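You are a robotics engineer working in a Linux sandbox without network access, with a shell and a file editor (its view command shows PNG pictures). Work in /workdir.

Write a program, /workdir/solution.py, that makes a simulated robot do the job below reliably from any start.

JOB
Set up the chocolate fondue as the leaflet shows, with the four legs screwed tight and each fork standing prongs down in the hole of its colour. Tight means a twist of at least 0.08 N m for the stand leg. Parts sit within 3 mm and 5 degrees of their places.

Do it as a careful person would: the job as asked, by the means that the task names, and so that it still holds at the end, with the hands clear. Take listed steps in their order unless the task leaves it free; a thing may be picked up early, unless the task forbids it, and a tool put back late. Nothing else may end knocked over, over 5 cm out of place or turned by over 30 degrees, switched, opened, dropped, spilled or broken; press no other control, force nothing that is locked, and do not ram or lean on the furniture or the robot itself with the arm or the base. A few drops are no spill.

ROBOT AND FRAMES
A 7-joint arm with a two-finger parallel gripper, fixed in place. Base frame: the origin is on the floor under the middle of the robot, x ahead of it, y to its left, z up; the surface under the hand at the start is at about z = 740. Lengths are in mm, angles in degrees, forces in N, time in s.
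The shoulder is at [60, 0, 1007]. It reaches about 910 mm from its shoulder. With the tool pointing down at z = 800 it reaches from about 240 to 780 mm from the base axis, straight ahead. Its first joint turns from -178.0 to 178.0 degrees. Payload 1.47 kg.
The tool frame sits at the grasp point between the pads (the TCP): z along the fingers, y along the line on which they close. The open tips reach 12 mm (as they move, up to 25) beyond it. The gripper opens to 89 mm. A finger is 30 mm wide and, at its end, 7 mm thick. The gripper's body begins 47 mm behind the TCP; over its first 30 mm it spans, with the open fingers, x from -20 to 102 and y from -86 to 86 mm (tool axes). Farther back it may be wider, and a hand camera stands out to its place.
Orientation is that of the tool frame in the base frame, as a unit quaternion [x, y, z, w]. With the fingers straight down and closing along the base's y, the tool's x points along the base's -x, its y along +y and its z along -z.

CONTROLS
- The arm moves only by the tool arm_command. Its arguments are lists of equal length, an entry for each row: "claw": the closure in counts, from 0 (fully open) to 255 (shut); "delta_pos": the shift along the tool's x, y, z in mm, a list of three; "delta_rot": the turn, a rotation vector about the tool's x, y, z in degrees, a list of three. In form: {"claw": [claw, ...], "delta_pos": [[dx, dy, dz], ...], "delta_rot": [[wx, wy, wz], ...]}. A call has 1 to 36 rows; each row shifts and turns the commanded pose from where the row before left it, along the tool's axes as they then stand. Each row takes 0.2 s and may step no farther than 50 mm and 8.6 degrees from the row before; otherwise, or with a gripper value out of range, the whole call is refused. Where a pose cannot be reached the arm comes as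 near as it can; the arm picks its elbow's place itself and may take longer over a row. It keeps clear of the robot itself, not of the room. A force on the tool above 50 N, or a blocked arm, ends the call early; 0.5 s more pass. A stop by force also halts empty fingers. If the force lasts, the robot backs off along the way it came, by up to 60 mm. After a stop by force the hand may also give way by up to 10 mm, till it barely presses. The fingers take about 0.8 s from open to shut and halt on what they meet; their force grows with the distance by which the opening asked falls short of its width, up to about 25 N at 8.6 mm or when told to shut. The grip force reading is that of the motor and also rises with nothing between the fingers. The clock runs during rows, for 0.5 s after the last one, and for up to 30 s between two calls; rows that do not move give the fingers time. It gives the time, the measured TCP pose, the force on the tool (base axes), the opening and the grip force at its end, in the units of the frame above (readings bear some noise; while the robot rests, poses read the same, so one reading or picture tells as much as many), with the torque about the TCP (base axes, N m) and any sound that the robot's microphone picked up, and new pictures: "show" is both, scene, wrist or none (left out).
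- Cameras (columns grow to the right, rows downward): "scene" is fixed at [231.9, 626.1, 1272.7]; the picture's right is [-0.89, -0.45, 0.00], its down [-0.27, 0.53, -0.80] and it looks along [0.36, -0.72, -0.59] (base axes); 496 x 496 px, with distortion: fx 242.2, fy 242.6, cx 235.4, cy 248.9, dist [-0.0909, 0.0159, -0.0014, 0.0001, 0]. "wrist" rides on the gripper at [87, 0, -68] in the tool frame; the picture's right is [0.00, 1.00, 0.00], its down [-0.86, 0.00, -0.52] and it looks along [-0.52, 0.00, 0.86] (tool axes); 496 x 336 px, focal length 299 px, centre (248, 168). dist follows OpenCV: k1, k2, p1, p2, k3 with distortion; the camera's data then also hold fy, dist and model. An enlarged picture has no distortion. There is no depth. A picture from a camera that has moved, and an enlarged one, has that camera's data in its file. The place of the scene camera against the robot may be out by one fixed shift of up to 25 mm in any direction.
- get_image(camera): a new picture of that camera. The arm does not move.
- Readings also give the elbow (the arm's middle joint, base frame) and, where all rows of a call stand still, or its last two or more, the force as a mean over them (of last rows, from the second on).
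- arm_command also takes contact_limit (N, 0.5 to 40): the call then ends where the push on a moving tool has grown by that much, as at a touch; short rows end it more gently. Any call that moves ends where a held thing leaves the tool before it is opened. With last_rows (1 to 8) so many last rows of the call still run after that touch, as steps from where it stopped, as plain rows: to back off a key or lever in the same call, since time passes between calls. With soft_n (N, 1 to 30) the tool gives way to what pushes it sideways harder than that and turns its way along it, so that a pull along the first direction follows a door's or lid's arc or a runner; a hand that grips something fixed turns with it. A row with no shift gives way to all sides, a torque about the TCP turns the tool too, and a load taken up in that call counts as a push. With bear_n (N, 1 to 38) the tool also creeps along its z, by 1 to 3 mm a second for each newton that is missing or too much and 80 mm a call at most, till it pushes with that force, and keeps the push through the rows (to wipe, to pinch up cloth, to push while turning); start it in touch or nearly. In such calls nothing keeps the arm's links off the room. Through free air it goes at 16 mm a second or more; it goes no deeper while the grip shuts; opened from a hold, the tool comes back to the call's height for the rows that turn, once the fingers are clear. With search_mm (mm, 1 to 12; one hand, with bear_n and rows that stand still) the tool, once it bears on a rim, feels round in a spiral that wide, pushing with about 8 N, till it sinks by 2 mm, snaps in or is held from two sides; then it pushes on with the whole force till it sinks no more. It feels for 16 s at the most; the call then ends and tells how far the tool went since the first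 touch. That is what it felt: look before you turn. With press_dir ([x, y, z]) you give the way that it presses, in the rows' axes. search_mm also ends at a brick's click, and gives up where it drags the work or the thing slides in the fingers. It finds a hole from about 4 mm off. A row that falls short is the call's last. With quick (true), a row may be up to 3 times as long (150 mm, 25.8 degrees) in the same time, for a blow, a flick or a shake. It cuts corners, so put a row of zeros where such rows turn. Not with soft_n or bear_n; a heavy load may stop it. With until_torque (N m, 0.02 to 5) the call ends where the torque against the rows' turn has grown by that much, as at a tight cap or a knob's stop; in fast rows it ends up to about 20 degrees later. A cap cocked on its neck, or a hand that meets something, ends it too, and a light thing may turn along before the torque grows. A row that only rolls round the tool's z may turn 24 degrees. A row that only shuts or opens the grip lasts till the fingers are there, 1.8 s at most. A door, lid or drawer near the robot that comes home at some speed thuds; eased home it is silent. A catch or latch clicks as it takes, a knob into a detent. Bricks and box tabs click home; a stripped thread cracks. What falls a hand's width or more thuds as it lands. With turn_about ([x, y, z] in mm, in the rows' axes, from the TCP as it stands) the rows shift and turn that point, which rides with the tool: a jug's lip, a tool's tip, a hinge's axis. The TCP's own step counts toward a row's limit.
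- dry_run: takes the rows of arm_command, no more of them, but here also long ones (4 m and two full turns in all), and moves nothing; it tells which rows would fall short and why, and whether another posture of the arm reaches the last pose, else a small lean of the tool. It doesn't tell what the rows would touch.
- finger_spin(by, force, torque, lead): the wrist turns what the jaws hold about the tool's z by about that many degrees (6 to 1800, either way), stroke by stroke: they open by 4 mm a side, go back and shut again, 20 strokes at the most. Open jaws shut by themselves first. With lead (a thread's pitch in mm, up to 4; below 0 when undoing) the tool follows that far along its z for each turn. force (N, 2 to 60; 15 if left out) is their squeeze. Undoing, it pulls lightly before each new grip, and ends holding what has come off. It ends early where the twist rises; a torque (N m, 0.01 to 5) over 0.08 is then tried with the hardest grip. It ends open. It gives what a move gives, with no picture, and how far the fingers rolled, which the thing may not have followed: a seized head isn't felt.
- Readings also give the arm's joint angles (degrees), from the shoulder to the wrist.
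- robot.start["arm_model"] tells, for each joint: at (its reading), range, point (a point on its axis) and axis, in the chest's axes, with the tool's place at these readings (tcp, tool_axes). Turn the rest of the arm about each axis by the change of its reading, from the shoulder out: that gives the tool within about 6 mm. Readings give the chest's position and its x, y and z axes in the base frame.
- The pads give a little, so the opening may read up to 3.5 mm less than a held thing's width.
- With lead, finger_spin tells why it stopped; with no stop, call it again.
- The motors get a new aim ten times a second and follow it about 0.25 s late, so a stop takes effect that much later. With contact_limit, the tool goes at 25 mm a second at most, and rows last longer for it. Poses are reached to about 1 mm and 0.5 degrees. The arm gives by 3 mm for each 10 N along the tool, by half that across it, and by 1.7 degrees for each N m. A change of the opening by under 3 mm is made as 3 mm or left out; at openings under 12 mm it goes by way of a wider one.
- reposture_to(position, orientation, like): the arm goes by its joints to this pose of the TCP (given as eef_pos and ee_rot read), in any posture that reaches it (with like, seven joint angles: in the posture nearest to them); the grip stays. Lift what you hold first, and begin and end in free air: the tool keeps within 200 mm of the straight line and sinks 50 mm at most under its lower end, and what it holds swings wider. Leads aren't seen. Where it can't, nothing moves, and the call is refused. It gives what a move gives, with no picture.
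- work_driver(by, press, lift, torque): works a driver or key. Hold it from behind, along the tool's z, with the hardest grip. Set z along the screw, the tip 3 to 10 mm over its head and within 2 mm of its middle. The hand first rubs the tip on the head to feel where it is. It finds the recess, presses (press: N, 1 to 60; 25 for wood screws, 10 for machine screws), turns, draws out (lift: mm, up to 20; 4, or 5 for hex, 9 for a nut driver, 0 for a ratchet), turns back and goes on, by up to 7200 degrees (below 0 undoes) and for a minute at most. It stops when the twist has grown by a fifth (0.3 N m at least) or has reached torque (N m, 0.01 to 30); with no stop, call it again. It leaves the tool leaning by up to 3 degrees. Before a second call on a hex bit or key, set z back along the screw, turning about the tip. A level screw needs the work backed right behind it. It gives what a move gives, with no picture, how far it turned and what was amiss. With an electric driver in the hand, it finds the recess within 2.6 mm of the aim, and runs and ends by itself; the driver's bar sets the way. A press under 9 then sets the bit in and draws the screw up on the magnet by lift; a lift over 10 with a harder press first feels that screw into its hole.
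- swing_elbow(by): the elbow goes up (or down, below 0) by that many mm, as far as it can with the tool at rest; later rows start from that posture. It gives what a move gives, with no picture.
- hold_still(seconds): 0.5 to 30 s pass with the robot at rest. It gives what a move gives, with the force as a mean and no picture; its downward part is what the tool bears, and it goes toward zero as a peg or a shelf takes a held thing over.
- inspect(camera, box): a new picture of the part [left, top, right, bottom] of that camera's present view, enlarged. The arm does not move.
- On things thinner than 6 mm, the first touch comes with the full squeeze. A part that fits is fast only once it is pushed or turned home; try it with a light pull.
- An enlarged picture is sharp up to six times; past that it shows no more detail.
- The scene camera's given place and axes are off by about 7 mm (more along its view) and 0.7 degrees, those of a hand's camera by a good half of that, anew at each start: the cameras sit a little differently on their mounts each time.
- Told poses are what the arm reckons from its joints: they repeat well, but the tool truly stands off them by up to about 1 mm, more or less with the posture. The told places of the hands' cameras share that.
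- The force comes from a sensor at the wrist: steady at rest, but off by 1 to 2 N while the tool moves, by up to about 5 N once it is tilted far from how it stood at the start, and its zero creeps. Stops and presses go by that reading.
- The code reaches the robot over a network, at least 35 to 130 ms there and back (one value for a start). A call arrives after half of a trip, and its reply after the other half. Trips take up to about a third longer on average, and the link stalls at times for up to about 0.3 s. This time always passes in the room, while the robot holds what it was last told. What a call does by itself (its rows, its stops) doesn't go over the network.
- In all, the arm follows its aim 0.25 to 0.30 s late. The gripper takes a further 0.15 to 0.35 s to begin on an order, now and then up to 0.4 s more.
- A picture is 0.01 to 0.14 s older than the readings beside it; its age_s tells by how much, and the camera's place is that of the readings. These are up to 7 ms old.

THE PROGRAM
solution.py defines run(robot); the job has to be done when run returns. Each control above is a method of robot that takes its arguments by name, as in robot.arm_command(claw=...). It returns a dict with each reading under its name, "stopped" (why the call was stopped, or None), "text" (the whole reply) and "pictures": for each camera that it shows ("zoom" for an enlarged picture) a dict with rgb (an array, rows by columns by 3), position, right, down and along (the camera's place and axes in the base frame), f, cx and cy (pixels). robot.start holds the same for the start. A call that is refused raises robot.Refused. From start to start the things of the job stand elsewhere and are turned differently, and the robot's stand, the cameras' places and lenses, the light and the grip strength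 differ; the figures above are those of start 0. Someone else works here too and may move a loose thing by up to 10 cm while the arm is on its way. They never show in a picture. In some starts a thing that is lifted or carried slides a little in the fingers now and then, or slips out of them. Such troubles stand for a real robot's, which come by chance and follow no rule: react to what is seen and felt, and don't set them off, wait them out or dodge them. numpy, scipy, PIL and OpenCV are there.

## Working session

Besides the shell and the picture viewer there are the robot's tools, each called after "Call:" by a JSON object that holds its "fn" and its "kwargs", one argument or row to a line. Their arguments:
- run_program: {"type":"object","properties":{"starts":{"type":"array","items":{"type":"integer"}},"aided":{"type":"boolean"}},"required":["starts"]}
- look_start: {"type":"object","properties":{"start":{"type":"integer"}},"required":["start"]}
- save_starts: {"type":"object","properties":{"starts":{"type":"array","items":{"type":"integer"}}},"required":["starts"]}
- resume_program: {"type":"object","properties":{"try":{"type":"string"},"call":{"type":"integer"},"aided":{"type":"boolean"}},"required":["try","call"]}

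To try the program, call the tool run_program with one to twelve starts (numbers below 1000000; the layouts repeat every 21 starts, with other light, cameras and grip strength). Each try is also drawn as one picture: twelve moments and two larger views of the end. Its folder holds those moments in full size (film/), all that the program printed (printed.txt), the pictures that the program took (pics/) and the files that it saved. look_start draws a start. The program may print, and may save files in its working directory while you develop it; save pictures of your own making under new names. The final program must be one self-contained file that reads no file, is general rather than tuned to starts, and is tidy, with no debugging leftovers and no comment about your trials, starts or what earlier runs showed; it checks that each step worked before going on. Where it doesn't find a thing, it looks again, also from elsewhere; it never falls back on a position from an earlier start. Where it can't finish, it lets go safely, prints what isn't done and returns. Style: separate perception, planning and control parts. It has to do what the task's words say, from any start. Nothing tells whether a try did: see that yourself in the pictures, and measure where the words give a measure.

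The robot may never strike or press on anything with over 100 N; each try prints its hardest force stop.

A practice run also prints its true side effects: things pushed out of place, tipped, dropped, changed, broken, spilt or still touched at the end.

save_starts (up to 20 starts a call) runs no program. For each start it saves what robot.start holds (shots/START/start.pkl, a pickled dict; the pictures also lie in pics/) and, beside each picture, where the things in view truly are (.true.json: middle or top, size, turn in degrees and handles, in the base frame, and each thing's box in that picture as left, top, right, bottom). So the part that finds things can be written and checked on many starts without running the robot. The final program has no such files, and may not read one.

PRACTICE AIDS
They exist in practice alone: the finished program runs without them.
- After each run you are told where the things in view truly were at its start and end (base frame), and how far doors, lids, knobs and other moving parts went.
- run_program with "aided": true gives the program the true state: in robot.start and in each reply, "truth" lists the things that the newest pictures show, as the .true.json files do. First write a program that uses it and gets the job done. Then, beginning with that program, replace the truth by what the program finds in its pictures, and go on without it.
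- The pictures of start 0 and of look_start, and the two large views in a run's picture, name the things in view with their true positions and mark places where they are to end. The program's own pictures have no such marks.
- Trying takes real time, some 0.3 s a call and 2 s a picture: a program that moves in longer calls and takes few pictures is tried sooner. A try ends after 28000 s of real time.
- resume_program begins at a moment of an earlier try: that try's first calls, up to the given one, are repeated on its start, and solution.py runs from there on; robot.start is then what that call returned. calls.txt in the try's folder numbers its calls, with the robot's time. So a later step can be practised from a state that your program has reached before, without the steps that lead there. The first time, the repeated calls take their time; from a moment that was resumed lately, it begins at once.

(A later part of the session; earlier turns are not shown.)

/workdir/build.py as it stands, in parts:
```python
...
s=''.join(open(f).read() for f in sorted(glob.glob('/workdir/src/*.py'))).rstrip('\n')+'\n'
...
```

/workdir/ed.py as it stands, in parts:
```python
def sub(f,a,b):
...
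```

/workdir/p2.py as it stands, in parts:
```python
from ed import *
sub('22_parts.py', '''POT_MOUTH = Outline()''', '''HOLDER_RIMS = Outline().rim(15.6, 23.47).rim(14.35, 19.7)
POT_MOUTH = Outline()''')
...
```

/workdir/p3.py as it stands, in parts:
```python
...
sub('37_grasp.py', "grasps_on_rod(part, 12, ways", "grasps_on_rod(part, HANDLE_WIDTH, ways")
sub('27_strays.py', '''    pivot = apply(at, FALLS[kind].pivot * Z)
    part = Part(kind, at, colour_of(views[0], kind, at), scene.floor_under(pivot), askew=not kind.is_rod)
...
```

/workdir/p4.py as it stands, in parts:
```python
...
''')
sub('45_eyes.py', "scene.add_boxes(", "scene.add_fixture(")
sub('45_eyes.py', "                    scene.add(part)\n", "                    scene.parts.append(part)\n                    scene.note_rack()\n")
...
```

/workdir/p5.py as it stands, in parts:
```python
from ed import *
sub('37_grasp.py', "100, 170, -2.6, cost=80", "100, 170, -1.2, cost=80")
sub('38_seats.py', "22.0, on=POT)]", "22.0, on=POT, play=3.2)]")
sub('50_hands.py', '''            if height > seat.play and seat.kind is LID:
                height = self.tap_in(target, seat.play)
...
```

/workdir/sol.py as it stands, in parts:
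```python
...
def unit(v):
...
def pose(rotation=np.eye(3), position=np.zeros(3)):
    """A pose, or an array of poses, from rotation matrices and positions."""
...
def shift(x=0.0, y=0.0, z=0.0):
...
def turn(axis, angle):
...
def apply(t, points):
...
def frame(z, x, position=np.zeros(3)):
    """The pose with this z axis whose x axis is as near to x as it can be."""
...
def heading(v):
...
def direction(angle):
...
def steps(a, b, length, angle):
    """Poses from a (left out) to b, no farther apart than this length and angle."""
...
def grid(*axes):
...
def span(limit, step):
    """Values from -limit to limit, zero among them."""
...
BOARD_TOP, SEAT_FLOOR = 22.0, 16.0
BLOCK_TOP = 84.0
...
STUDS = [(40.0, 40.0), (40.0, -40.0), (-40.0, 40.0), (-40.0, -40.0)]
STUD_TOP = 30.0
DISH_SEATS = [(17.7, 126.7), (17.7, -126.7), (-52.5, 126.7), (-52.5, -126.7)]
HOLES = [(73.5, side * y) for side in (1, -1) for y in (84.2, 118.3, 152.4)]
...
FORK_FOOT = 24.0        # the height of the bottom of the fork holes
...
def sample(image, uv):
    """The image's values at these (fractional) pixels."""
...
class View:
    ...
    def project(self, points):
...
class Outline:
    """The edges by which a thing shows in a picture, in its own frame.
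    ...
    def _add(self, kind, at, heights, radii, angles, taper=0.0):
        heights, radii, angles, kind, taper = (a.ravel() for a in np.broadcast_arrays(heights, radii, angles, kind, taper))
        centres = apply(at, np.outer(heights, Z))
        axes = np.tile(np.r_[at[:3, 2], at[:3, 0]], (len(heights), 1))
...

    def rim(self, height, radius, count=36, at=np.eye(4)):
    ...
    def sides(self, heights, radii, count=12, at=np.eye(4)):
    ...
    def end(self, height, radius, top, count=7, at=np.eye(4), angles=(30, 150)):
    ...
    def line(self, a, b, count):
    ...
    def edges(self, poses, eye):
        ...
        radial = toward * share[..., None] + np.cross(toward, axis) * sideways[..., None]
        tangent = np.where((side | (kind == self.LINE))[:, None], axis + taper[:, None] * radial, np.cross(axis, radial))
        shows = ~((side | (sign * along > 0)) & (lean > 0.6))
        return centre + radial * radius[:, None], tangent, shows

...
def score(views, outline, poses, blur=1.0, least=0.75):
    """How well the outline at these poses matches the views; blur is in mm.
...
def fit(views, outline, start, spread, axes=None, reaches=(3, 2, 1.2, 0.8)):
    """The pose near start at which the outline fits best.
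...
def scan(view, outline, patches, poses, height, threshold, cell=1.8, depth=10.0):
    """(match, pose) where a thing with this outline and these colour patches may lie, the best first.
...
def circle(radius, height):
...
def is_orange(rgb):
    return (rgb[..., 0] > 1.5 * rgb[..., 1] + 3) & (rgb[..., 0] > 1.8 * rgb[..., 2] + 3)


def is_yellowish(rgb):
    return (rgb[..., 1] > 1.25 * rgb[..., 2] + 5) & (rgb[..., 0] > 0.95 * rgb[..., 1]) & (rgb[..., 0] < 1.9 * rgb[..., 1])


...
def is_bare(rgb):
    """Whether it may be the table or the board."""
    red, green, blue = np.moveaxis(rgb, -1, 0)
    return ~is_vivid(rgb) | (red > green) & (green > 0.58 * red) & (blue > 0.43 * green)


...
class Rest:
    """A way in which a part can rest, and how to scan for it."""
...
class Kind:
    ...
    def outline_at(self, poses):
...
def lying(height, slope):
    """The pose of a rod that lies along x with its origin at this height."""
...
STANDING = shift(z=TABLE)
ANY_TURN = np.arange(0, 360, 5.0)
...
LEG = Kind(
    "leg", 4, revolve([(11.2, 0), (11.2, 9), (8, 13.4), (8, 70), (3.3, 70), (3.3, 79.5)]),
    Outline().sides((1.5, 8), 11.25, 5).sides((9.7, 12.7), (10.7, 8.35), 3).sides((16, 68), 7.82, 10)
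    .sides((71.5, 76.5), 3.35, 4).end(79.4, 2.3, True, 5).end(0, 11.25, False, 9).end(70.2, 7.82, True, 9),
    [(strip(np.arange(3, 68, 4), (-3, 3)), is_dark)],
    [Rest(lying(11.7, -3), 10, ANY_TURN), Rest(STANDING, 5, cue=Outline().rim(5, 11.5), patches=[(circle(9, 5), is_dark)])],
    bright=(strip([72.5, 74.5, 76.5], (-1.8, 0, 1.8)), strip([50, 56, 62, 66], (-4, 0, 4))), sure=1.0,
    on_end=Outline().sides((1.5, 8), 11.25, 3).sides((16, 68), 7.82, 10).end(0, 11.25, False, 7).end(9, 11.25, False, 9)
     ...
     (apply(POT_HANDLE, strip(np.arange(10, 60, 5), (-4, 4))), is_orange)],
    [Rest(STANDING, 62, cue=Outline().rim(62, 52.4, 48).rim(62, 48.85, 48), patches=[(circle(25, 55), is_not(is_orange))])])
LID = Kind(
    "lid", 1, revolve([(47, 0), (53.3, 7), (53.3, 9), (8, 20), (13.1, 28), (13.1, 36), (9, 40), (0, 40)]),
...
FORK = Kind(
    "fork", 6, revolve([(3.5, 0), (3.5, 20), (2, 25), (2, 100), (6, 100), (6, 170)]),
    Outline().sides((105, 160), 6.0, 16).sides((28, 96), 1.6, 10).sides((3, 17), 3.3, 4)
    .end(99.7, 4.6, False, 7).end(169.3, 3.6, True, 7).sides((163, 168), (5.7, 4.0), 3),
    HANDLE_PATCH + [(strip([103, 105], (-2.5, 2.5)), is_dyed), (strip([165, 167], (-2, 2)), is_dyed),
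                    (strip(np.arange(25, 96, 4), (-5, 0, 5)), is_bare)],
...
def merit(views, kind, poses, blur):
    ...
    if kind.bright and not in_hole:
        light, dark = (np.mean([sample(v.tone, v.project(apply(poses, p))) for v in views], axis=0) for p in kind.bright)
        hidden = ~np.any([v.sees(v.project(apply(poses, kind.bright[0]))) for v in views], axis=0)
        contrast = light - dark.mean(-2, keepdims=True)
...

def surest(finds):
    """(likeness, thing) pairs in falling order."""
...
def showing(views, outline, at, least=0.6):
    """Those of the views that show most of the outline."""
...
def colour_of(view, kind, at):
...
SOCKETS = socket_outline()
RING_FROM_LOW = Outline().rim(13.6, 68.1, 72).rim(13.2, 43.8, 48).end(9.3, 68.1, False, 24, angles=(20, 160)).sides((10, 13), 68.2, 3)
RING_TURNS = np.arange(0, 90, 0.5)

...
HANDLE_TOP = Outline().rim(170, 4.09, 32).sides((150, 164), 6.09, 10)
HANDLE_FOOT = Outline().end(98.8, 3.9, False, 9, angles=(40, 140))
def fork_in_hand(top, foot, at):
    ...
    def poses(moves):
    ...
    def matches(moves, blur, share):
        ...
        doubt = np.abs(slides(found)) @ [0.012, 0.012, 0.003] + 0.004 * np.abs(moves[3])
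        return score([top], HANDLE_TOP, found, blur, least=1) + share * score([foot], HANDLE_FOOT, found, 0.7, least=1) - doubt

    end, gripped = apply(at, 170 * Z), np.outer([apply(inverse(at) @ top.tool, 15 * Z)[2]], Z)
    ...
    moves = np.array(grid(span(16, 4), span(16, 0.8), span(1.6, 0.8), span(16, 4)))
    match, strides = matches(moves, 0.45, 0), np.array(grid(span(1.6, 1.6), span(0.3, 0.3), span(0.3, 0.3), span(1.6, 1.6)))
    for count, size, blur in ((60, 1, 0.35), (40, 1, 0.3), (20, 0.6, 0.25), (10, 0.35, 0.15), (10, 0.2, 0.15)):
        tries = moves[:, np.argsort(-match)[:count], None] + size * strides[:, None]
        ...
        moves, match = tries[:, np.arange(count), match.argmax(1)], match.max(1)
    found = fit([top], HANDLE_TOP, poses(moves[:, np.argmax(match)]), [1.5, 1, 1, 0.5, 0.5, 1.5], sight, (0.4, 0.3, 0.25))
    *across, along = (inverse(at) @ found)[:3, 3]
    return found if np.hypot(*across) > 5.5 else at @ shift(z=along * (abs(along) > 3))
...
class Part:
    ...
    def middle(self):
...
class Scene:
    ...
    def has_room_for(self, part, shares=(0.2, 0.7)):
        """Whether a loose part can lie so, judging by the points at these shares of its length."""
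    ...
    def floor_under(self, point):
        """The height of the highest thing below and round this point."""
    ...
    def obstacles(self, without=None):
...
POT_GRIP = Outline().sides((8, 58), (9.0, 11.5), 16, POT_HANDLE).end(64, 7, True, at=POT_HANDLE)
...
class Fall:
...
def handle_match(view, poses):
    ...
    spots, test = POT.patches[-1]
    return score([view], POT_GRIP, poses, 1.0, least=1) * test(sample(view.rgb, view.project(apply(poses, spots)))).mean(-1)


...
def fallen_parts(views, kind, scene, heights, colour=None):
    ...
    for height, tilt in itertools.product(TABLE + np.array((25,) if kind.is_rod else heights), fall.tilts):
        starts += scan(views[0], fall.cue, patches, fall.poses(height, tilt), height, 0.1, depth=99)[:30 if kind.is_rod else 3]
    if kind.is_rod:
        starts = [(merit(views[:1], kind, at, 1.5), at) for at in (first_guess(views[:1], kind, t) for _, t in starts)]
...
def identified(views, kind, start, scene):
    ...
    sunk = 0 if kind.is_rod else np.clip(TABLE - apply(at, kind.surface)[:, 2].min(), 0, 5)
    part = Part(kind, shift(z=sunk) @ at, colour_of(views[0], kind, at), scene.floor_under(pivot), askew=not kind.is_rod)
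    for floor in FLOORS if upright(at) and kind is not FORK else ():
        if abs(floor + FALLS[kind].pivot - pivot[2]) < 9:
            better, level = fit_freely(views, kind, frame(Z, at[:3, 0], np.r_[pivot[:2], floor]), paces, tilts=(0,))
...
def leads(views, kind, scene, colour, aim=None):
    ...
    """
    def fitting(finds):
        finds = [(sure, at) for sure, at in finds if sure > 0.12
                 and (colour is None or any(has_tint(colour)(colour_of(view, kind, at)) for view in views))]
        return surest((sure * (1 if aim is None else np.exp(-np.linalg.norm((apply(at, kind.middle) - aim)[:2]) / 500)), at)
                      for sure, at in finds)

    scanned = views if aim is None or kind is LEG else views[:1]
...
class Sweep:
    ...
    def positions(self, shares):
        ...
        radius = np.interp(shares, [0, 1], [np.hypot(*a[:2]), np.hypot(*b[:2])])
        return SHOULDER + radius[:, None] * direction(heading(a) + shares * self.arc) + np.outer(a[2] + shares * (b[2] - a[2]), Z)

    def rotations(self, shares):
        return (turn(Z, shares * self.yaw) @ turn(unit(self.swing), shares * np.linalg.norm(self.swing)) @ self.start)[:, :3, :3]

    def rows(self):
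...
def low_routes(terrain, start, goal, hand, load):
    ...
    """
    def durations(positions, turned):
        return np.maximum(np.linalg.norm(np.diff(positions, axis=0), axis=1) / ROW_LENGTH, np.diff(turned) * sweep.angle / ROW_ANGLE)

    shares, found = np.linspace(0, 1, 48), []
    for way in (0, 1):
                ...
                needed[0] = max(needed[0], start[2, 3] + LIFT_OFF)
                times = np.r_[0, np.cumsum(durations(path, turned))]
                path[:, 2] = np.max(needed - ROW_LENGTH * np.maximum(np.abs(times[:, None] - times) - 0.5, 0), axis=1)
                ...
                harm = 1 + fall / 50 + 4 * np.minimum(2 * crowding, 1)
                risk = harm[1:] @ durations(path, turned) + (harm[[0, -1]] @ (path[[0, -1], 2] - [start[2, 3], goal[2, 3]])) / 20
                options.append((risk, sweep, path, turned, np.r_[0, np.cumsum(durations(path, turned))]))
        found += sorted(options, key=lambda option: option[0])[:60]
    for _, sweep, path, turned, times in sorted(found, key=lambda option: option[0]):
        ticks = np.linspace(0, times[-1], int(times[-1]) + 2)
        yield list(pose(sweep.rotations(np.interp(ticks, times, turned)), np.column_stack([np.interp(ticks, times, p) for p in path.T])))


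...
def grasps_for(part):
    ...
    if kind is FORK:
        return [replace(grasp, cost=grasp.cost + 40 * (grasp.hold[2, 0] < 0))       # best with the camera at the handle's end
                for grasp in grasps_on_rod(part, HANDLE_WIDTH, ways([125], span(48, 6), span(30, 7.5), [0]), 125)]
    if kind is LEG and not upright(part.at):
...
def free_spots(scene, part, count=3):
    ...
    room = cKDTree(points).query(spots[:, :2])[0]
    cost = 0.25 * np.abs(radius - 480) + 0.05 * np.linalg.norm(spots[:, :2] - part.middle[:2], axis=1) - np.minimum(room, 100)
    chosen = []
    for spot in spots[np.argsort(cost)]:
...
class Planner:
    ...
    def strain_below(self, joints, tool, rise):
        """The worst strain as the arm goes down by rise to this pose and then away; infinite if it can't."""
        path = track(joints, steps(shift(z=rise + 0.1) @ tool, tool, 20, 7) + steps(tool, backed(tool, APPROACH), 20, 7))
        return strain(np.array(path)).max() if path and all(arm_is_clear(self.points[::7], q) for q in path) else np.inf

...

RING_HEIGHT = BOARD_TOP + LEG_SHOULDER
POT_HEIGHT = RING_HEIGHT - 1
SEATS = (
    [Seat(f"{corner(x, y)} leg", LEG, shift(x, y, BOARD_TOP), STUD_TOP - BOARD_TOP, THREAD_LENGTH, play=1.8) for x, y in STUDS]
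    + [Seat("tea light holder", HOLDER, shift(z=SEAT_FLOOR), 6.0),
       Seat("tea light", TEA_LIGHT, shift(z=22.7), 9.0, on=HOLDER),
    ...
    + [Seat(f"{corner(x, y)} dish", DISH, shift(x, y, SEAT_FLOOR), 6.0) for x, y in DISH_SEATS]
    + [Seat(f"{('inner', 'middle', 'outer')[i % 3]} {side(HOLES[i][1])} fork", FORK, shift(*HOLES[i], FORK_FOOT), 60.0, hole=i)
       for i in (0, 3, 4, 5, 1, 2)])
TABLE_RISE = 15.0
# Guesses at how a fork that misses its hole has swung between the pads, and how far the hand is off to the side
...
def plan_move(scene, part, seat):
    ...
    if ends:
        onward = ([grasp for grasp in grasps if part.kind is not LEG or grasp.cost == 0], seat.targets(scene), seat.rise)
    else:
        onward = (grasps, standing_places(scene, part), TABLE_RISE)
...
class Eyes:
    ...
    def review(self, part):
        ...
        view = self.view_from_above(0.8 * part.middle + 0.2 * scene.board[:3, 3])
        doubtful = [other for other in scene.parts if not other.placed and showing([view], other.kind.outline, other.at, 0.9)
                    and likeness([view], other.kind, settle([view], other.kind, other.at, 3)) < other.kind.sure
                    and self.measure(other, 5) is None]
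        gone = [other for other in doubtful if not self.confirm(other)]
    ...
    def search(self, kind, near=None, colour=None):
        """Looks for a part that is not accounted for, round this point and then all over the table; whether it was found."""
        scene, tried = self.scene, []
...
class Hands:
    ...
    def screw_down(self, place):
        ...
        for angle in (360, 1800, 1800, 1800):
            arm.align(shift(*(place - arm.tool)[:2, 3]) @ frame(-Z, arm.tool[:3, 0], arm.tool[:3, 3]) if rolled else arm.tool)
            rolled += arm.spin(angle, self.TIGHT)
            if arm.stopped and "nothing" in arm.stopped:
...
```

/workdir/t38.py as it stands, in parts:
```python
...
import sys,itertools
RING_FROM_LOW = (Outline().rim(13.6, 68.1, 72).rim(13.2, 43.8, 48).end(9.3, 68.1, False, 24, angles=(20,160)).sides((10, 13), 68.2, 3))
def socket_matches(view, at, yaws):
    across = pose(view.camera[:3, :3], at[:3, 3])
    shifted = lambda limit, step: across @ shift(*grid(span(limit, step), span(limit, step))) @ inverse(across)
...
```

```bash
cd /workdir; cat src/25_board.py; sed -n 1,101p src/30_kin.py
```

```text
# ======================================================================================
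# Perception: the board, the camera's calibration and the furniture
# ======================================================================================


def board_outline():
    outline = Outline()
    hx, hy = BOARD_HALF
    for side in (1, -1):
        outline.line([-hx + 8, side * hy, BOARD_TOP - 1], [BLOCK_X[0] - 10, side * hy, BOARD_TOP - 1], 14)
    outline.line([-hx, -hy + 8, BOARD_TOP - 1], [-hx, hy - 8, BOARD_TOP - 1], 30)
    outline.line([hx, -50, BOARD_TOP - 1], [hx, 50, BOARD_TOP - 1], 10)
    outline.rim(BOARD_TOP - 0.5, 25.0, 24)
    for x, y in DISH_SEATS:
        outline.rim(BOARD_TOP - 0.5, 28.8, 20, shift(x, y))
    for x, y in HOLES:
        outline.rim(BLOCK_TOP, 11.0, 16, shift(x, y))
    return outline


def board_signs():
    """The board's sharpest edges: the rings round the holes, the stud tips and the seats."""
    outline = Outline().rim(BOARD_TOP - 0.3, 25.2, 48)
    for x, y in HOLES:
        outline.rim(BLOCK_TOP, 10.95, 28, shift(x, y)).rim(BLOCK_TOP, 6.0, 14, shift(x, y))
    for x, y in STUDS:
        outline.rim(STUD_TOP, 2.05, 8, shift(x, y))
    for x, y in DISH_SEATS:
        outline.rim(BOARD_TOP - 0.3, 28.6, 48, shift(x, y))
    return outline


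BOARD_OUTLINE, BOARD_SIGNS = board_outline(), board_signs()
LANDMARKS = np.array([[x, y, height] for places, height in ((HOLES, BLOCK_TOP), (STUDS, STUD_TOP), (DISH_SEATS, BOARD_TOP))
                      for x, y in places])


def find_board(view):
    """The board's rough pose if this view shows it, else None."""
    found = scan(view, BOARD_OUTLINE, [], turn(Z, np.arange(0, 360, 3.0)) @ STANDING, TABLE + BOARD_TOP, 0.15, 2.5)[:4]
    found = [t @ turn(Z, half) for _, t in found for half in (0, 180)]
    found = [best_of([view], BOARD_OUTLINE, around(t, span(8, 2), span(8, 2), span(3, 1)), 2) for t in found]
    merits = [score([view], BOARD_OUTLINE, t, 2, least=0.8) for t in found]
    return found[np.argmax(merits)] if found and max(merits) > 0.3 else None


def calibrate(views, outline, mount, board, limit):
    """Better values for the correction of the camera's told pose and for the board's pose.

    The outline is found in each view by itself, within limit of where it should be. Then both
    are chosen so that the views agree. A shift of a whole view counts less than a misfit within
    it, since the arm stands a little off its told pose.
    """
    def alone(view):
        middle = outline.rows[outline.in_picture(board, view)[3], :3].mean(0)
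        at = board
        for reach, blur in ((limit, limit / 5), (limit / 4, limit / 10)):
            poses = around(at, span(reach, blur), span(reach, blur), span(limit / 6, 1), middle)
            at = best_of([view], outline, (shift(z=span(limit, limit / 2))[:, None] @ poses).reshape(-1, 4, 4), blur)
        return fit([view], outline, at, [2, 2, 4, 0.5, 0.5, 0.5], reaches=limit / np.array([4, 6, 8]))

    def mismatch(scaled):
        parameters, misses = scaled * spread, [scaled]
        for view, marks, uv in finds:
            at = view.camera @ inverse(view.told @ mount @ nudge(parameters[:6])) @ board @ nudge(parameters[6:])
            miss = (view.project(apply(at, marks)) - uv) * view.depth(board[:3, 3]) / view.f
            misses += [(miss - miss.mean(0)).ravel() / 0.25, miss.mean(0) / 0.4]
        return np.concatenate(misses)

    spread, finds = np.array([4, 4, 8, 0.5, 0.5, 0.5, 10, 10, 0.4, 0, 0, 2]), []
    board = shift(z=TABLE - board[2, 3]) @ board
    for view in views:
        view.mount(mount)
        if outline.in_picture(board, view)[3].sum() > 60:
            at = alone(view)
            marks = LANDMARKS[view.sees(view.project(apply(at, LANDMARKS)))]
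            finds.append((view, marks, view.project(apply(at, marks))))
    solved = least_squares(mismatch, np.zeros(12), loss="soft_l1", f_scale=1.5).x * spread
    return mount @ nudge(solved[:6]), board @ nudge(solved[6:])


def track_board(view, board):
    """The board's pose as a view from near by shows it; None if it is not there any more."""
    seen = BOARD_SIGNS.in_picture(board, view)[3].sum()
    if seen < 50:
        return board
    near = best_of([view], BOARD_SIGNS, around(board, span(5, 1), span(5, 1), span(1.5 * (seen > 300), 0.5)), 1.0)
    if score([view], BOARD_SIGNS, near, 1.0, least=0) < score([view], BOARD_SIGNS, board, 1.0, least=0) + 0.08:
        near = board
    near = fit([view], BOARD_SIGNS, near, [0.3, 0.3, 0, 0, 0, 0.03], reaches=(1.5, 1.0))
    return near if score([view], BOARD_SIGNS, near, 1.0, least=0) > 0.2 else None


def hole_colours(views, board):
    """The colour of the ring round each fork hole."""
    ring = 8.5 * direction(np.arange(0, 360, 20.0))
    return [np.median(np.vstack([v.colours(apply(board, ring + [x, y, BLOCK_TOP])) for v in views]), axis=0)
            for x, y in HOLES]


def tint(rgb):
    """A colour's hue as a unit vector, which shrinks to nothing for white: the same in any light."""
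    red, green, blue = np.moveaxis(np.sqrt(rgb / np.maximum(rgb.max(-1, keepdims=True), 1)), -1, 0)
    chroma = np.stack([red - (green + blue) / 2, 0.866 * (green - blue)], -1)
    return chroma / np.maximum(np.linalg.norm(chroma, axis=-1, keepdims=True), 0.15)


def fork_for(hole, forks, colours):
    """Which of the forks belongs in this hole, given the colours of all holes; None if none does."""
    unlike = np.array([[np.linalg.norm(tint(fork.colour) - tint(colour)) for colour in colours] for fork in forks])
    pairs = zip(*linear_sum_assignment(unlike.reshape(-1, len(colours)) ** 2))
    return next((forks[i] for i, j in pairs if j == hole and unlike[i, j] < 0.8), None)


@dataclass
class Fixture:
    """Something that stands beside the board and has to be kept clear of."""

    outline: Outline
    near: tuple             # where to look for it, in the board's frame
    boxes: list             # (pose, low corner, high corner) in its own frame


LEAN = turn(Y, 30)
LEAFLET = Fixture(
    Outline().line([0, -205, 4], [0, 205, 4], 30).line([5, 212, 13], [60, 212, 108], 10)
    .line([5, -212, 13], [60, -212, 108], 10),
    (120, 260), [(shift(), [0, -215, 0], [300, 215, 5]), (LEAN, [-2, -215, 0], [2, 215, 305])])
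CARD_STAND = Fixture(
    Outline().line([0, -205, 3], [0, 205, 3], 30).line([5, 210, 3], [60, 210, 3], 8).line([5, -210, 3], [60, -210, 3], 8),
    (230, -170), [(shift(), [0, -215, 0], [200, 900, 5]), (shift(), [12, -215, 0], [22, 215, 270])])
TUBE_RACK = Fixture(
    Outline().line([5, 0, 30], [125, 0, 30], 14).line([0, 5, 30], [0, 120, 30], 10).line([130, 5, 30], [130, 120, 30], 10),
    (-140, 480), [(shift(), [-5, -5, 0], [135, 300, 36]), (shift(), [10, 15, 0], [130, 300, 165])])
TABLE_EDGE = Fixture(
    Outline().line([0, -350, 0], [0, 350, 0], 40),
    (-320, 0), [(shift(), [-500, -900, -40], [0, 900, -30])])
FIXTURES = [LEAFLET, CARD_STAND, TUBE_RACK, TABLE_EDGE]

BOARD_BOXES = [(shift(), [-BOARD_HALF[0], -BOARD_HALF[1], 0], [*BOARD_HALF, BOARD_TOP]),
               (shift(), [BLOCK_X[0], BLOCK_Y[0], BOARD_TOP], [BLOCK_X[1], BLOCK_Y[1], BLOCK_TOP]),
               (shift(), [BLOCK_X[0], -BLOCK_Y[1], BOARD_TOP], [BLOCK_X[1], -BLOCK_Y[0], BLOCK_TOP]),
               *((shift(x, y), [-2.5, -2.5, BOARD_TOP], [2.5, 2.5, STUD_TOP]) for x, y in STUDS)]
RACK_BOXES = [(shift(), [38, -28, 0], [160, 28, 9]), (shift(), [38, -28, 0], [48, 28, 27]),
              (shift(), [150, -28, 0], [160, 28, 27])]


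def find_fixture(views, fixture, board):
    at = board @ shift(*fixture.near)
    for along, across, yaws, blur in ((span(50, 3), span(48, 8), span(4, 2), 4), (span(4, 1), span(30, 2), span(2, 1), 2)):
        dx, dy, yaw = grid(along, across, yaws)
        at = best_of(views, fixture.outline, at @ shift(dx, dy) @ turn(Z, yaw), blur)
    return at


# ======================================================================================
# Perception: the scene as it is known
# ======================================================================================


def box_points(at, low, high, pitch=None):
    """Points on the top and the sides of a box; large boxes get fewer."""
    size = np.subtract(high, low)
    pitch = pitch or (4 if size.max() < 200 else 8 if size.max() < 800 else 200)
    x, y, z = grid(*(np.linspace(a, b, int((b - a) / pitch) + 2) for a, b in zip(low, high)))
    outside = np.isin(x, (low[0], high[0])) | np.isin(y, (low[1], high[1])) | (z == high[2])
    return apply(at, np.column_stack([x, y, z])[outside])


@dataclass(eq=False)
class Part:
    kind: Kind
    at: np.ndarray
    colour: np.ndarray = None
    floor: float = TABLE    # the height of what it rests on while it is loose
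    askew: bool = False     # whether it lies so that it has to be set on the table before it can go in
    placed: bool = False
    moves: int = 0          # how often it was put down on the table to be taken anew
    keyed: bool = False     # whether it is known how a ring's sockets are turned

    @property
    def middle(self):
        return apply(self.at, self.kind.middle)

    @property
    def points(self):
        return apply(self.at, self.kind.surface)

    @property
    def in_rack(self):
        return self.kind is FORK and abs(self.middle[2] - TABLE - FORK_REST_HEIGHT) < 3 and abs(self.at[2, 2]) < 0.05


def overlap(a, b):
    """Whether two parts would be in each other's way; the large ones overhang their feet, and rods may cross."""
    if np.linalg.norm(a.middle - b.middle) > 200 or {a.kind, b.kind} == {LEG, FORK}:
        return False
    cores = [apply(p.at, np.outer(np.linspace(0.1, 0.9, 25) * p.kind.box[1, 2], Z))[:, :2] for p in (a, b)]
    radii = [min(p.kind.box[1, 1], 8 if p.kind is LEG else 99) for p in (a, b)]
    return np.linalg.norm(cores[0][:, None] - cores[1], axis=-1).min() < sum(radii) - (14 if max(radii) > 40 else 3)


def footprint(at, boxes):
    """What a fixed thing covers of the table: that is its first box."""
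    return inverse(at), np.array(boxes[0][1:])[:, :2]


class Scene:
    """The board, the fixtures and the parts."""

    BOARD_POINTS = np.vstack([box_points(*box) for box in BOARD_BOXES])

    def __init__(self, board):
        self.board, self.hole_colours = board, None
        self.parts, self.failed_grasps = [], []
        self.footprints, self.solid = [], np.zeros((0, 3))
        self.racks, self.rack_points = [], np.zeros((0, 3))

    def add_fixture(self, at, boxes):
        self.solid = np.vstack([self.solid] + [box_points(at @ t, low, high) for t, low, high in boxes])
        self.footprints.append(footprint(at, boxes))

    def note_rack(self):
        """Takes the forks' rack to stand under those of them that lie at its height."""
        places = [shift(*part.at[:2, 3], TABLE) @ turn(Z, heading(part.at[:3, 2])) for part in self.parts if part.in_rack]
        if places:
            self.racks = [footprint(at, RACK_BOXES) for at in places]
            self.rack_points = np.vstack([box_points(at, low, high) for at in places for _, low, high in RACK_BOXES])

    def move_board(self, board):
        for part in self.parts:
            if part.placed:
                part.at = board @ inverse(self.board) @ part.at
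        self.board = board

    def is_open(self, points, margin, racks=True):
        """Whether these points lie over the bare table, this far from its edge and all fixed things."""
        result = True
        for back, (low, high) in [footprint(self.board, BOARD_BOXES)] + self.footprints + (self.racks if racks else []):
            local = apply(back, points)[..., :2]
            result &= ~np.all((local > low - margin) & (local < high + margin), axis=-1)
        return result

    def has_room_for(self, part, shares=(0.2, 0.7)):
        """Whether a loose part can lie so, judging by the points at these shares of its length."""
        spots = apply(part.at, np.outer(shares, part.kind.box[1, 2] * Z))
        if part.floor > TABLE:
            supported = np.all(np.abs(apply(inverse(self.board), spots)[:, :2]) < BOARD_HALF)
        else:
            supported = self.is_open(spots, 6, not part.in_rack).all()
        return (supported and np.linalg.norm((part.middle - SHOULDER)[:2]) < 930
                and not any(overlap(part, other) for other in self.parts))

    def floor_under(self, point):
        """The height of the highest thing below and round this point."""
        offsets = self.obstacles() - point
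        below = offsets[(np.linalg.norm(offsets[:, :2], axis=1) < 14) & (offsets[:, 2] < -3), 2]
        return max(point[2] + below.max(initial=-np.inf), TABLE)

    def could_rest(self, kind, at, play):
        """Whether a part at this pose would be borne by something, and not sunk into the table or the board."""
        points = apply(at, kind.surface[::3])
        over_board = np.all(np.abs(apply(inverse(self.board), points)[:, :2]) < np.subtract(BOARD_HALF, play), axis=1)
        above = (points[:, 2] - TABLE - (BOARD_TOP - 6) * over_board).min()
        return above > -play and (above < play + 6 * over_board.any() or Part(kind, at).in_rack
                                  or cKDTree(points).query(self.obstacles(), distance_upper_bound=play + 3)[0].min() < np.inf)

    def obstacles(self, without=None):
        return np.vstack([self.solid, self.rack_points, apply(self.board, self.BOARD_POINTS)]
                         + [p.points for p in self.parts if p is not without])

    def lacks(self, kind):
        return kind.count - sum(p.kind is kind for p in self.parts)

    def loose(self, kind):
        return [p for p in self.parts if p.kind is kind and not p.placed]


def find_parts(views, kind, scene, floors=(TABLE,), least=0.15):
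    """(likeness, part) for further parts of this kind that the views show resting at these heights, the surest first."""
    found = []
    for view, rest, floor in itertools.product(views, kind.rests, floors):
        if floor > TABLE and rest.pose is IN_RACK:
            continue
        poses = turn(Z, np.asarray(rest.yaws, float)) @ shift(z=floor - TABLE) @ rest.pose
        starts = scan(view, rest.cue or kind.outline_at(poses), rest.patches or kind.patches, poses, floor + rest.height, 0.12)
        for start in [at for _, at in starts if scene.has_room_for(Part(kind, at, floor=floor), [0.7])][:3 + 2 * kind.count]:
            at = first_guess([view], kind, start)
            if merit([view], kind, at, 1.5) > 0.5 * least:
                at = settle([view], kind, at, 1.5 if upright(at) else 3)
                sureness = vouched(views, kind, at) if kind is FORK else likeness([view], kind, at)
                usual = rest is kind.rests[0] and floor == TABLE
                found.append((sureness * (1 if usual else 0.75), Part(kind, at, colour_of(view, kind, at), floor)))
    kept = []
    for sureness, part in surest(found):
        if sureness > least and scene.has_room_for(part) and not any(overlap(part, other) for _, other in kept):
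            kept.append((sureness, part))
    return kept


# ======================================================================================
# Planning: the arm's kinematics
# ======================================================================================

SHOULDER = np.array([60.0, 0.0, 1007.0])
UPPER_ARM, FOREARM, HAND = np.array([[52.5, 0, 293.0], [-77.5, 0, 342.5], [-76.0, 0, 246.8]])
JOINT_LIMITS = np.array([[-175, 175], [-116, 118], [-175, 175], [29, 181], [-175, 175], [-95, 178], [-175, 175]])
STRAIGHT_ELBOW = np.degrees(np.arctan2(*UPPER_ARM[::2]) - np.arctan2(*FOREARM[::2]))
FULL_STRETCH = np.linalg.norm(UPPER_ARM) + np.linalg.norm(FOREARM)
FLANGE = np.diag([-1.0, -1.0, 1.0])


def about(axis, angle):
    """Rotation matrices about y (axis 1) or z (axis 2)."""
    c, s = np.cos(np.radians(angle)), np.sin(np.radians(angle))
    i, j = (axis + 1) % 3, (axis + 2) % 3
    matrix = np.zeros(np.shape(angle) + (3, 3))
    matrix[..., axis, axis], matrix[..., i, i], matrix[..., j, j], matrix[..., j, i], matrix[..., i, j] = 1, c, c, s, -s
    return matrix


def chain(joints):
    """The tool's pose, and a point on each joint's axis and its direction."""
    frames, rotation = [], np.eye(3)
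    for i, angle in enumerate(joints):
        rotation = rotation @ about(2 - i % 2, angle)
        frames.append(rotation)
    elbow = SHOULDER + frames[2] @ UPPER_ARM
    wrist = elbow + frames[3] @ FOREARM
    tcp = wrist + frames[5] @ HAND
    points = np.array([SHOULDER, SHOULDER, SHOULDER, elbow, wrist, wrist, tcp])
    return pose(frames[6] @ FLANGE, tcp), points, np.array([f[:, 2 - i % 2] for i, f in enumerate(frames)])


def postures(tool):
    """The joint angles that put the tool at this pose, for each angle of the last joint."""
    q7 = np.arange(-174, 175, 3.0)
    r6 = tool[:3, :3] @ FLANGE @ about(2, -q7)
    reach = tool[:3, 3] - r6 @ HAND - SHOULDER
    upper, fore = np.linalg.norm(UPPER_ARM), np.linalg.norm(FOREARM)
    cosine = (dot(reach, reach) - upper ** 2 - fore ** 2) / (2 * upper * fore)
    ok = np.abs(cosine) < 1
    q7, r6, reach = q7[ok], r6[ok], unit(reach[ok])
    q4 = STRAIGHT_ELBOW + np.degrees(np.arccos(cosine[ok]))
    reach3 = unit(UPPER_ARM + about(1, q4) @ FOREARM)
    normal3 = np.cross(Y, reach3)
    along = dot(r6[:, :, 1], reach)
    across = r6[:, :, 1] - along[:, None] * reach
    slope = np.tan(np.radians(q4) - np.arctan2(reach3[:, 0], reach3[:, 2]))
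    share = -along / (np.linalg.norm(across, axis=1) * slope + 1e-9)
    rest = np.sqrt(np.maximum(1 - share ** 2, 0))
    found = []
    for side in (1, -1):
        normal = share[:, None] * unit(across) + side * rest[:, None] * np.cross(reach, unit(across))
        r3 = (np.stack([reach, normal, np.cross(reach, normal)], -1)
              @ np.stack([reach3, normal3, np.cross(reach3, normal3)], -2))
        wrist = np.swapaxes(r3 @ about(1, q4), 1, 2) @ r6
        q5, q6 = np.arctan2(-wrist[:, 0, 1], wrist[:, 1, 1]), np.arctan2(-wrist[:, 2, 0], wrist[:, 2, 2])
        for s in (1, -1):
            q1, q3 = np.arctan2(s * r3[:, 1, 2], s * r3[:, 0, 2]), np.arctan2(s * r3[:, 2, 1], -s * r3[:, 2, 0])
            q2 = s * np.arccos(np.clip(r3[:, 2, 2], -1, 1))
            found.append(np.column_stack([*np.degrees([q1, q2, q3]), q4, *np.degrees([q5, q6]), q7])[np.abs(share) <= 1])
    found = np.vstack(found)
    return found[slack(found).min(-1) > 0]


def slack(joints):
    """How far each joint is from the nearer end of its range."""
    return np.minimum(joints - JOINT_LIMITS[:, 0], JOINT_LIMITS[:, 1] - joints)


def strain(joints):
    """How awkward a posture is: the elbow out of the upright plane, or joints near their ends."""
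    ends = np.maximum(0, np.array([30, 20, 30, 14, 30, 35, 30]) - slack(joints)).sum(-1)
    return 0.5 * np.abs(joints[..., 2]) + 0.25 * np.abs(joints[..., 4]) + 0.05 * np.abs(joints[..., 6]) + 2 * ends


def easiest_posture(tool):
    found = postures(tool)
    return found[np.argmin(strain(found))] if len(found) else None


def track(joints, poses):
    """The joint angles by which the arm follows these poses; None if it can't."""
    path, weights = [], np.array([1, 1, 1, 200, 200, 200.0])
    for target in poses:
        for _ in range(8):
            tool, points, axes = chain(joints)
            miss = weights * np.r_[target[:3, 3] - tool[:3, 3], np.radians(rotation_vector(target @ inverse(tool)))]
            if np.linalg.norm(miss) < 1.0:
                break
            jacobian = weights[:, None] * np.vstack([np.cross(axes, tool[:3, 3] - points).T, axes.T])
            joints = joints + np.degrees(jacobian.T @ np.linalg.solve(jacobian @ jacobian.T + 25 * np.eye(6), miss))
        else:
            return None
        if slack(joints).min() < 0:
            return None
        path.append(joints)
    return path
```

```bash
cd /workdir; cp sol.py sol_before_tidy.py; cat > tidy1.py <<'EOF'
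from ed import sub
sub('20_vision.py', """        heights, radii, angles, kind, taper = (a.ravel() for a in np.broadcast_arrays(heights, radii, angles, kind, taper))
""", """        heights, radii, angles, kind, taper = map(np.ravel, np.broadcast_arrays(heights, radii, angles, kind, taper))
""")
sub('20_vision.py', """        tangent = np.where((side | (kind == self.LINE))[:, None], axis + taper[:, None] * radial, np.cross(axis, radial))
""", """        straight = side | (kind == self.LINE)
        tangent = np.where(straight[:, None], axis + taper[:, None] * radial, np.cross(axis, radial))
""")
sub('22_parts.py', """    return (rgb[..., 1] > 1.25 * rgb[..., 2] + 5) & (rgb[..., 0] > 0.95 * rgb[..., 1]) & (rgb[..., 0] < 1.9 * rgb[..., 1])
""", """    red, green, blue = np.moveaxis(rgb, -1, 0)
    return (green > 1.25 * blue + 5) & (red > 0.95 * green) & (red < 1.9 * green)
""")
sub('22_parts.py', """    return (rgb[..., 0] > 1.5 * rgb[..., 1] + 3) & (rgb[..., 0] > 1.8 * rgb[..., 2] + 3)
""", """    red, green, blue = np.moveaxis(rgb, -1, 0)
    return (red > 1.5 * green + 3) & (red > 1.8 * blue + 3)
""")
sub('22_parts.py', """    [Rest(lying(11.7, -3), 10, ANY_TURN), Rest(STANDING, 5, cue""", """    [Rest(lying(11.7, -3), 10, ANY_TURN),
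     Rest(STANDING, 5, cue""")
sub('22_parts.py', """.rim(62, 48.85, 48), patches=[(circle(25, 55)""", """.rim(62, 48.85, 48),
          patches=[(circle(25, 55)""")
sub('22_parts.py', """        light, dark = (np.mean([sample(v.tone, v.project(apply(poses, p))) for v in views], axis=0) for p in kind.bright)
""", """        light, dark = (np.mean([sample(v.tone, v.project(apply(poses, points))) for v in views], axis=0)
                       for points in kind.bright)
""")
sub('22_parts.py', """RING_FROM_LOW = Outline().rim(13.6, 68.1, 72).rim(13.2, 43.8, 48).end(9.3, 68.1, False, 24, angles=(20, 160)).sides((10, 13), 68.2, 3)
""", """RING_FROM_LOW = (Outline().rim(13.6, 68.1, 72).rim(13.2, 43.8, 48)
                 .end(9.3, 68.1, False, 24, angles=(20, 160)).sides((10, 13), 68.2, 3))
""")
sub('22_parts.py', """        return score([top], HANDLE_TOP, found, blur, least=1) + share * score([foot], HANDLE_FOOT, found, 0.7, least=1) - doubt
""", """        return (score([top], HANDLE_TOP, found, blur, least=1)
                + share * score([foot], HANDLE_FOOT, found, 0.7, least=1) - doubt)
""")
sub('22_parts.py', """    match, strides = matches(moves, 0.45, 0), np.array(grid(span(1.6, 1.6), span(0.3, 0.3), span(0.3, 0.3), span(1.6, 1.6)))
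""", """    strides = np.array(grid(span(1.6, 1.6), span(0.3, 0.3), span(0.3, 0.3), span(1.6, 1.6)))
    match = matches(moves, 0.45, 0)
""")
sub('22_parts.py', """    found = fit([top], HANDLE_TOP, poses(moves[:, np.argmax(match)]), [1.5, 1, 1, 0.5, 0.5, 1.5], sight, (0.4, 0.3, 0.25))
""", """    near = poses(moves[:, np.argmax(match)])
    found = fit([top], HANDLE_TOP, near, [1.5, 1, 1, 0.5, 0.5, 1.5], sight, (0.4, 0.3, 0.25))
""")
sub('25_board.py', """LANDMARKS = np.array([[x, y, height] for places, height in ((HOLES, BLOCK_TOP), (STUDS, STUD_TOP), (DISH_SEATS, BOARD_TOP))
""", """LANDMARKS = np.array([[x, y, height]
                      for places, height in ((HOLES, BLOCK_TOP), (STUDS, STUD_TOP), (DISH_SEATS, BOARD_TOP))
""")
sub('25_board.py', """.line([5, 210, 3], [60, 210, 3], 8).line(""", """.line([5, 210, 3], [60, 210, 3], 8)
    .line(""")
sub('25_board.py', """.line([0, 5, 30], [0, 120, 30], 10).line(""", """.line([0, 5, 30], [0, 120, 30], 10)
    .line(""")
sub('25_board.py', """    for along, across, yaws, blur in ((span(50, 3), span(48, 8), span(4, 2), 4), (span(4, 1), span(30, 2), span(2, 1), 2)):
""", """    for along, across, yaws, blur in ((span(50, 3), span(48, 8), span(4, 2), 4),
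                                      (span(4, 1), span(30, 2), span(2, 1), 2)):
""")
sub('25_board.py', """turn(Z, heading(part.at[:3, 2])) for part in self.parts if part.in_rack]""", """turn(Z, heading(part.at[:3, 2]))
                  for part in self.parts if part.in_rack]""")
sub('25_board.py', """        return above > -play and (above < play + 6 * over_board.any() or Part(kind, at).in_rack
                                  or cKDTree(points).query(self.obstacles(), distance_upper_bound=play + 3)[0].min() < np.inf)
""", """        if above <= -play:
            return False
        if above < play + 6 * over_board.any() or Part(kind, at).in_rack:
            return True
        return cKDTree(points).query(self.obstacles(), distance_upper_bound=play + 3)[0].min() < np.inf
""")
sub('25_board.py', '''"""(likeness, part) for further parts of this kind that the views show resting at these heights, the surest first."""''',
 '''"""(likeness, part) for further parts that the views show resting at these heights, the surest first."""''')
sub('25_board.py', """        starts = scan(view, rest.cue or kind.outline_at(poses), rest.patches or kind.patches, poses, floor + rest.height, 0.12)
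        for start in [at for _, at in starts if scene.has_room_for(Part(kind, at, floor=floor), [0.7])][:3 + 2 * kind.count]:
""", """        cue, patches = rest.cue or kind.outline_at(poses), rest.patches or kind.patches
        starts = [at for _, at in scan(view, cue, patches, poses, floor + rest.height, 0.12)
                  if scene.has_room_for(Part(kind, at, floor=floor), [0.7])]
        for start in starts[:3 + 2 * kind.count]:
""")
sub('27_strays.py', """    return score([view], POT_GRIP, poses, 1.0, least=1) * test(sample(view.rgb, view.project(apply(poses, spots)))).mean(-1)
""", """    coloured = test(sample(view.rgb, view.project(apply(poses, spots)))).mean(-1)
    return score([view], POT_GRIP, poses, 1.0, least=1) * coloured
""")
sub('27_strays.py', """        starts += scan(views[0], fall.cue, patches, fall.poses(height, tilt), height, 0.1, depth=99)[:30 if kind.is_rod else 3]
""", """        hits = scan(views[0], fall.cue, patches, fall.poses(height, tilt), height, 0.1, depth=99)
        starts += hits[:30 if kind.is_rod else 3]
""")
sub('27_strays.py', """    part = Part(kind, shift(z=sunk) @ at, colour_of(views[0], kind, at), scene.floor_under(pivot), askew=not kind.is_rod)
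""", """    part = Part(kind, shift(z=sunk) @ at, colour_of(views[0], kind, at), scene.floor_under(pivot),
                askew=not kind.is_rod)
""")
sub('27_strays.py', """    def fitting(finds):
        finds = [(sure, at) for sure, at in finds if sure > 0.12
                 and (colour is None or any(has_tint(colour)(colour_of(view, kind, at)) for view in views))]
        return surest((sure * (1 if aim is None else np.exp(-np.linalg.norm((apply(at, kind.middle) - aim)[:2]) / 500)), at)
                      for sure, at in finds)
""", """    def nearness(at):
        return 1 if aim is None else np.exp(-np.linalg.norm((apply(at, kind.middle) - aim)[:2]) / 500)

    def fitting(finds):
        return surest((sure * nearness(at), at) for sure, at in finds if sure > 0.12
                      and (colour is None or any(has_tint(colour)(colour_of(view, kind, at)) for view in views)))
""")
sub('30_kin.py', """            found.append(np.column_stack([*np.degrees([q1, q2, q3]), q4, *np.degrees([q5, q6]), q7])[np.abs(share) <= 1])
""", """            joints = np.column_stack([*np.degrees([q1, q2, q3]), q4, *np.degrees([q5, q6]), q7])
            found.append(joints[np.abs(share) <= 1])
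""")
sub('35_plan.py', """        return SHOULDER + radius[:, None] * direction(heading(a) + shares * self.arc) + np.outer(a[2] + shares * (b[2] - a[2]), Z)
""", """        height = a[2] + shares * (b[2] - a[2])
        return SHOULDER + radius[:, None] * direction(heading(a) + shares * self.arc) + np.outer(height, Z)
""")
sub('35_plan.py', """        return (turn(Z, shares * self.yaw) @ turn(unit(self.swing), shares * np.linalg.norm(self.swing)) @ self.start)[:, :3, :3]
""", """        swung = turn(unit(self.swing), shares * np.linalg.norm(self.swing))
        return (turn(Z, shares * self.yaw) @ swung @ self.start)[:, :3, :3]

    def durations(self, positions, shares):
        \"\"\"How many rows it takes from each of these positions, with these shares of the turn made, to the next.\"\"\"
        lengths = np.linalg.norm(np.diff(positions, axis=0), axis=1)
        return np.maximum(lengths / ROW_LENGTH, np.diff(shares) * self.angle / ROW_ANGLE)
""")
sub('35_plan.py', """    def durations(positions, turned):
        return np.maximum(np.linalg.norm(np.diff(positions, axis=0), axis=1) / ROW_LENGTH, np.diff(turned) * sweep.angle / ROW_ANGLE)

""", "")
sub('35_plan.py', "times = np.r_[0, np.cumsum(durations(path, turned))]", "times = np.r_[0, np.cumsum(sweep.durations(path, turned))]")
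sub('35_plan.py', """                risk = harm[1:] @ durations(path, turned) + (harm[[0, -1]] @ (path[[0, -1], 2] - [start[2, 3], goal[2, 3]])) / 20
                options.append((risk, sweep, path, turned, np.r_[0, np.cumsum(durations(path, turned))]))
""", """                durations, climbs = sweep.durations(path, turned), path[[0, -1], 2] - [start[2, 3], goal[2, 3]]
                risk = harm[1:] @ durations + harm[[0, -1]] @ climbs / 20
                options.append((risk, sweep, path, turned, np.r_[0, np.cumsum(durations)]))
""")
sub('35_plan.py', """        yield list(pose(sweep.rotations(np.interp(ticks, times, turned)), np.column_stack([np.interp(ticks, times, p) for p in path.T])))
""", """        positions = np.column_stack([np.interp(ticks, times, coordinate) for coordinate in path.T])
        yield list(pose(sweep.rotations(np.interp(ticks, times, turned)), positions))
""")
sub('37_grasp.py', """        return [replace(grasp, cost=grasp.cost + 40 * (grasp.hold[2, 0] < 0))       # best with the camera at the handle's end
""", """        # A fork is best held with the camera at the handle's end.
        return [replace(grasp, cost=grasp.cost + 40 * (grasp.hold[2, 0] < 0))
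""")
sub('37_grasp.py', """    cost = 0.25 * np.abs(radius - 480) + 0.05 * np.linalg.norm(spots[:, :2] - part.middle[:2], axis=1) - np.minimum(room, 100)
""", """    way = np.linalg.norm(spots[:, :2] - part.middle[:2], axis=1)
    cost = 0.25 * np.abs(radius - 480) + 0.05 * way - np.minimum(room, 100)
""")
sub('37_grasp.py', """        path = track(joints, steps(shift(z=rise + 0.1) @ tool, tool, 20, 7) + steps(tool, backed(tool, APPROACH), 20, 7))
""", """        down, away = steps(shift(z=rise + 0.1) @ tool, tool, 20, 7), steps(tool, backed(tool, APPROACH), 20, 7)
        path = track(joints, down + away)
""")
sub('38_seats.py', """THREAD_LENGTH, play=1.8) for x, y in STUDS]""", """THREAD_LENGTH, play=1.8)
     for x, y in STUDS]""")
sub('38_seats.py', """    + [Seat(f"{('inner', 'middle', 'outer')[i % 3]} {side(HOLES[i][1])} fork", FORK, shift(*HOLES[i], FORK_FOOT), 60.0, hole=i)
       for i in (0, 3, 4, 5, 1, 2)])
""", """    + [Seat(f"{HOLE_NAMES[i]} fork", FORK, shift(*HOLES[i], FORK_FOOT), 60.0, hole=i) for i in (0, 3, 4, 5, 1, 2)])
""")
sub('38_seats.py', """RING_HEIGHT = BOARD_TOP""", """HOLE_NAMES = [f"{rank} {side(y)}" for rank, (_, y) in zip(itertools.cycle(("inner", "middle", "outer")), HOLES)]
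RING_HEIGHT = BOARD_TOP""")
sub('38_seats.py', """        onward = ([grasp for grasp in grasps if part.kind is not LEG or grasp.cost == 0], seat.targets(scene), seat.rise)
""", """        usable = [grasp for grasp in grasps if part.kind is not LEG or grasp.cost == 0]
        onward = (usable, seat.targets(scene), seat.rise)
""")
sub('45_eyes.py', """        doubtful = [other for other in scene.parts if not other.placed and showing([view], other.kind.outline, other.at, 0.9)
""", """        doubtful = [other for other in scene.parts
                    if not other.placed and showing([view], other.kind.outline, other.at, 0.9)
""")
sub('45_eyes.py', '''"""Looks for a part that is not accounted for, round this point and then all over the table; whether it was found."""''',
 '''"""Looks for a missing part, round this point and then all over the table; whether it was found."""''')
sub('50_hands.py', """            arm.align(shift(*(place - arm.tool)[:2, 3]) @ frame(-Z, arm.tool[:3, 0], arm.tool[:3, 3]) if rolled else arm.tool)
""", """            if rolled:
                arm.align(shift(*(place - arm.tool)[:2, 3]) @ frame(-Z, arm.tool[:3, 0], arm.tool[:3, 3]))
""")
EOF
python3 tidy1.py && python3 build.py && awk 'length>120' sol.py; python3 undefined.py sol.py; python3 -c "import sol; print([s.name for s in sol.SEATS])"; grep -n "^$" sol.py | awk -F: '{if($1==p+1&&p==q+1)print "3 blank at",$1; q=p; p=$1}'; grep -n -B3 "^# =====" sol.py | head -80; python3 -m pyflakes sol.py 2>&1 | head
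```

```text
unused globals: ['HOLE_NAMES', '_', 'corner']
unused methods: []
['back left leg', 'back right leg', 'front left leg', 'front right leg', 'tea light holder', 'tea light', 'ring', 'pot', 'lid', 'back left dish', 'back right dish', 'front left dish', 'front right dish', 'inner left fork', 'inner right fork', 'middle right fork', 'outer right fork', 'middle left fork', 'outer left fork']
15-from scipy.spatial import cKDTree
16-from scipy.spatial.transform import Rotation
17-
18:# ======================================================================================
19-# Geometry
20:# ======================================================================================
--
141-        self.part = part
142-
143-
144:# ======================================================================================
145-# Dimensions of the hand and of the parts
146:# ======================================================================================
--
200-    return boxes[:, pick, np.arange(3)]
201-
202-
203:# ======================================================================================
204-# Perception: pictures, outlines and how they are matched
205:# ======================================================================================
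--
500-    return [(best[p], shift(top.x[p], top.y[p]) @ centred[which[p]]) for p in peaks]
501-
502-
503:# ======================================================================================
504-# Perception: what the parts look like
505:# ======================================================================================
--
904-    found = fit(views, outline, found, spread, reaches=(2, 1.2, 0.8))
905-    return found, float(score(views, outline, found, 0.8))
906-
907:# ======================================================================================
908-# Perception: the board, the camera's calibration and the furniture
909:# ======================================================================================
--
1063-    return at
1064-
1065-
1066:# ======================================================================================
1067-# Perception: the scene as it is known
1068:# ======================================================================================
--
1214-    return kept
1215-
1216-
1217:# ======================================================================================
1218-# Perception: parts that have fallen and may lie any way
1219:# ======================================================================================
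--
1382-    yield from (at for _, at in fitting(usual + others))
1383-
1384-
1385:# ======================================================================================
1386-# Planning: the arm's kinematics
1387:# ======================================================================================
--
1484-    return path
1485-
1486-
1487:# ======================================================================================
1488-# Planning: clearance and routes
1489:# ======================================================================================
--
1741-    return chosen
1742-
1743-
1744:# ======================================================================================
1745-# Planning: grasps and transfers
1746:# ======================================================================================
--
2033-    return [tool for _, tool in chosen]
2034-
2035-
2036:# ======================================================================================
2037-# Planning: where the parts go
2038:# ======================================================================================
--
2159-    return others[np.argmin(gaps)] if others and min(gaps) < 90 else None
2160-
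2161-
python3.13: No module named pyflakes
```

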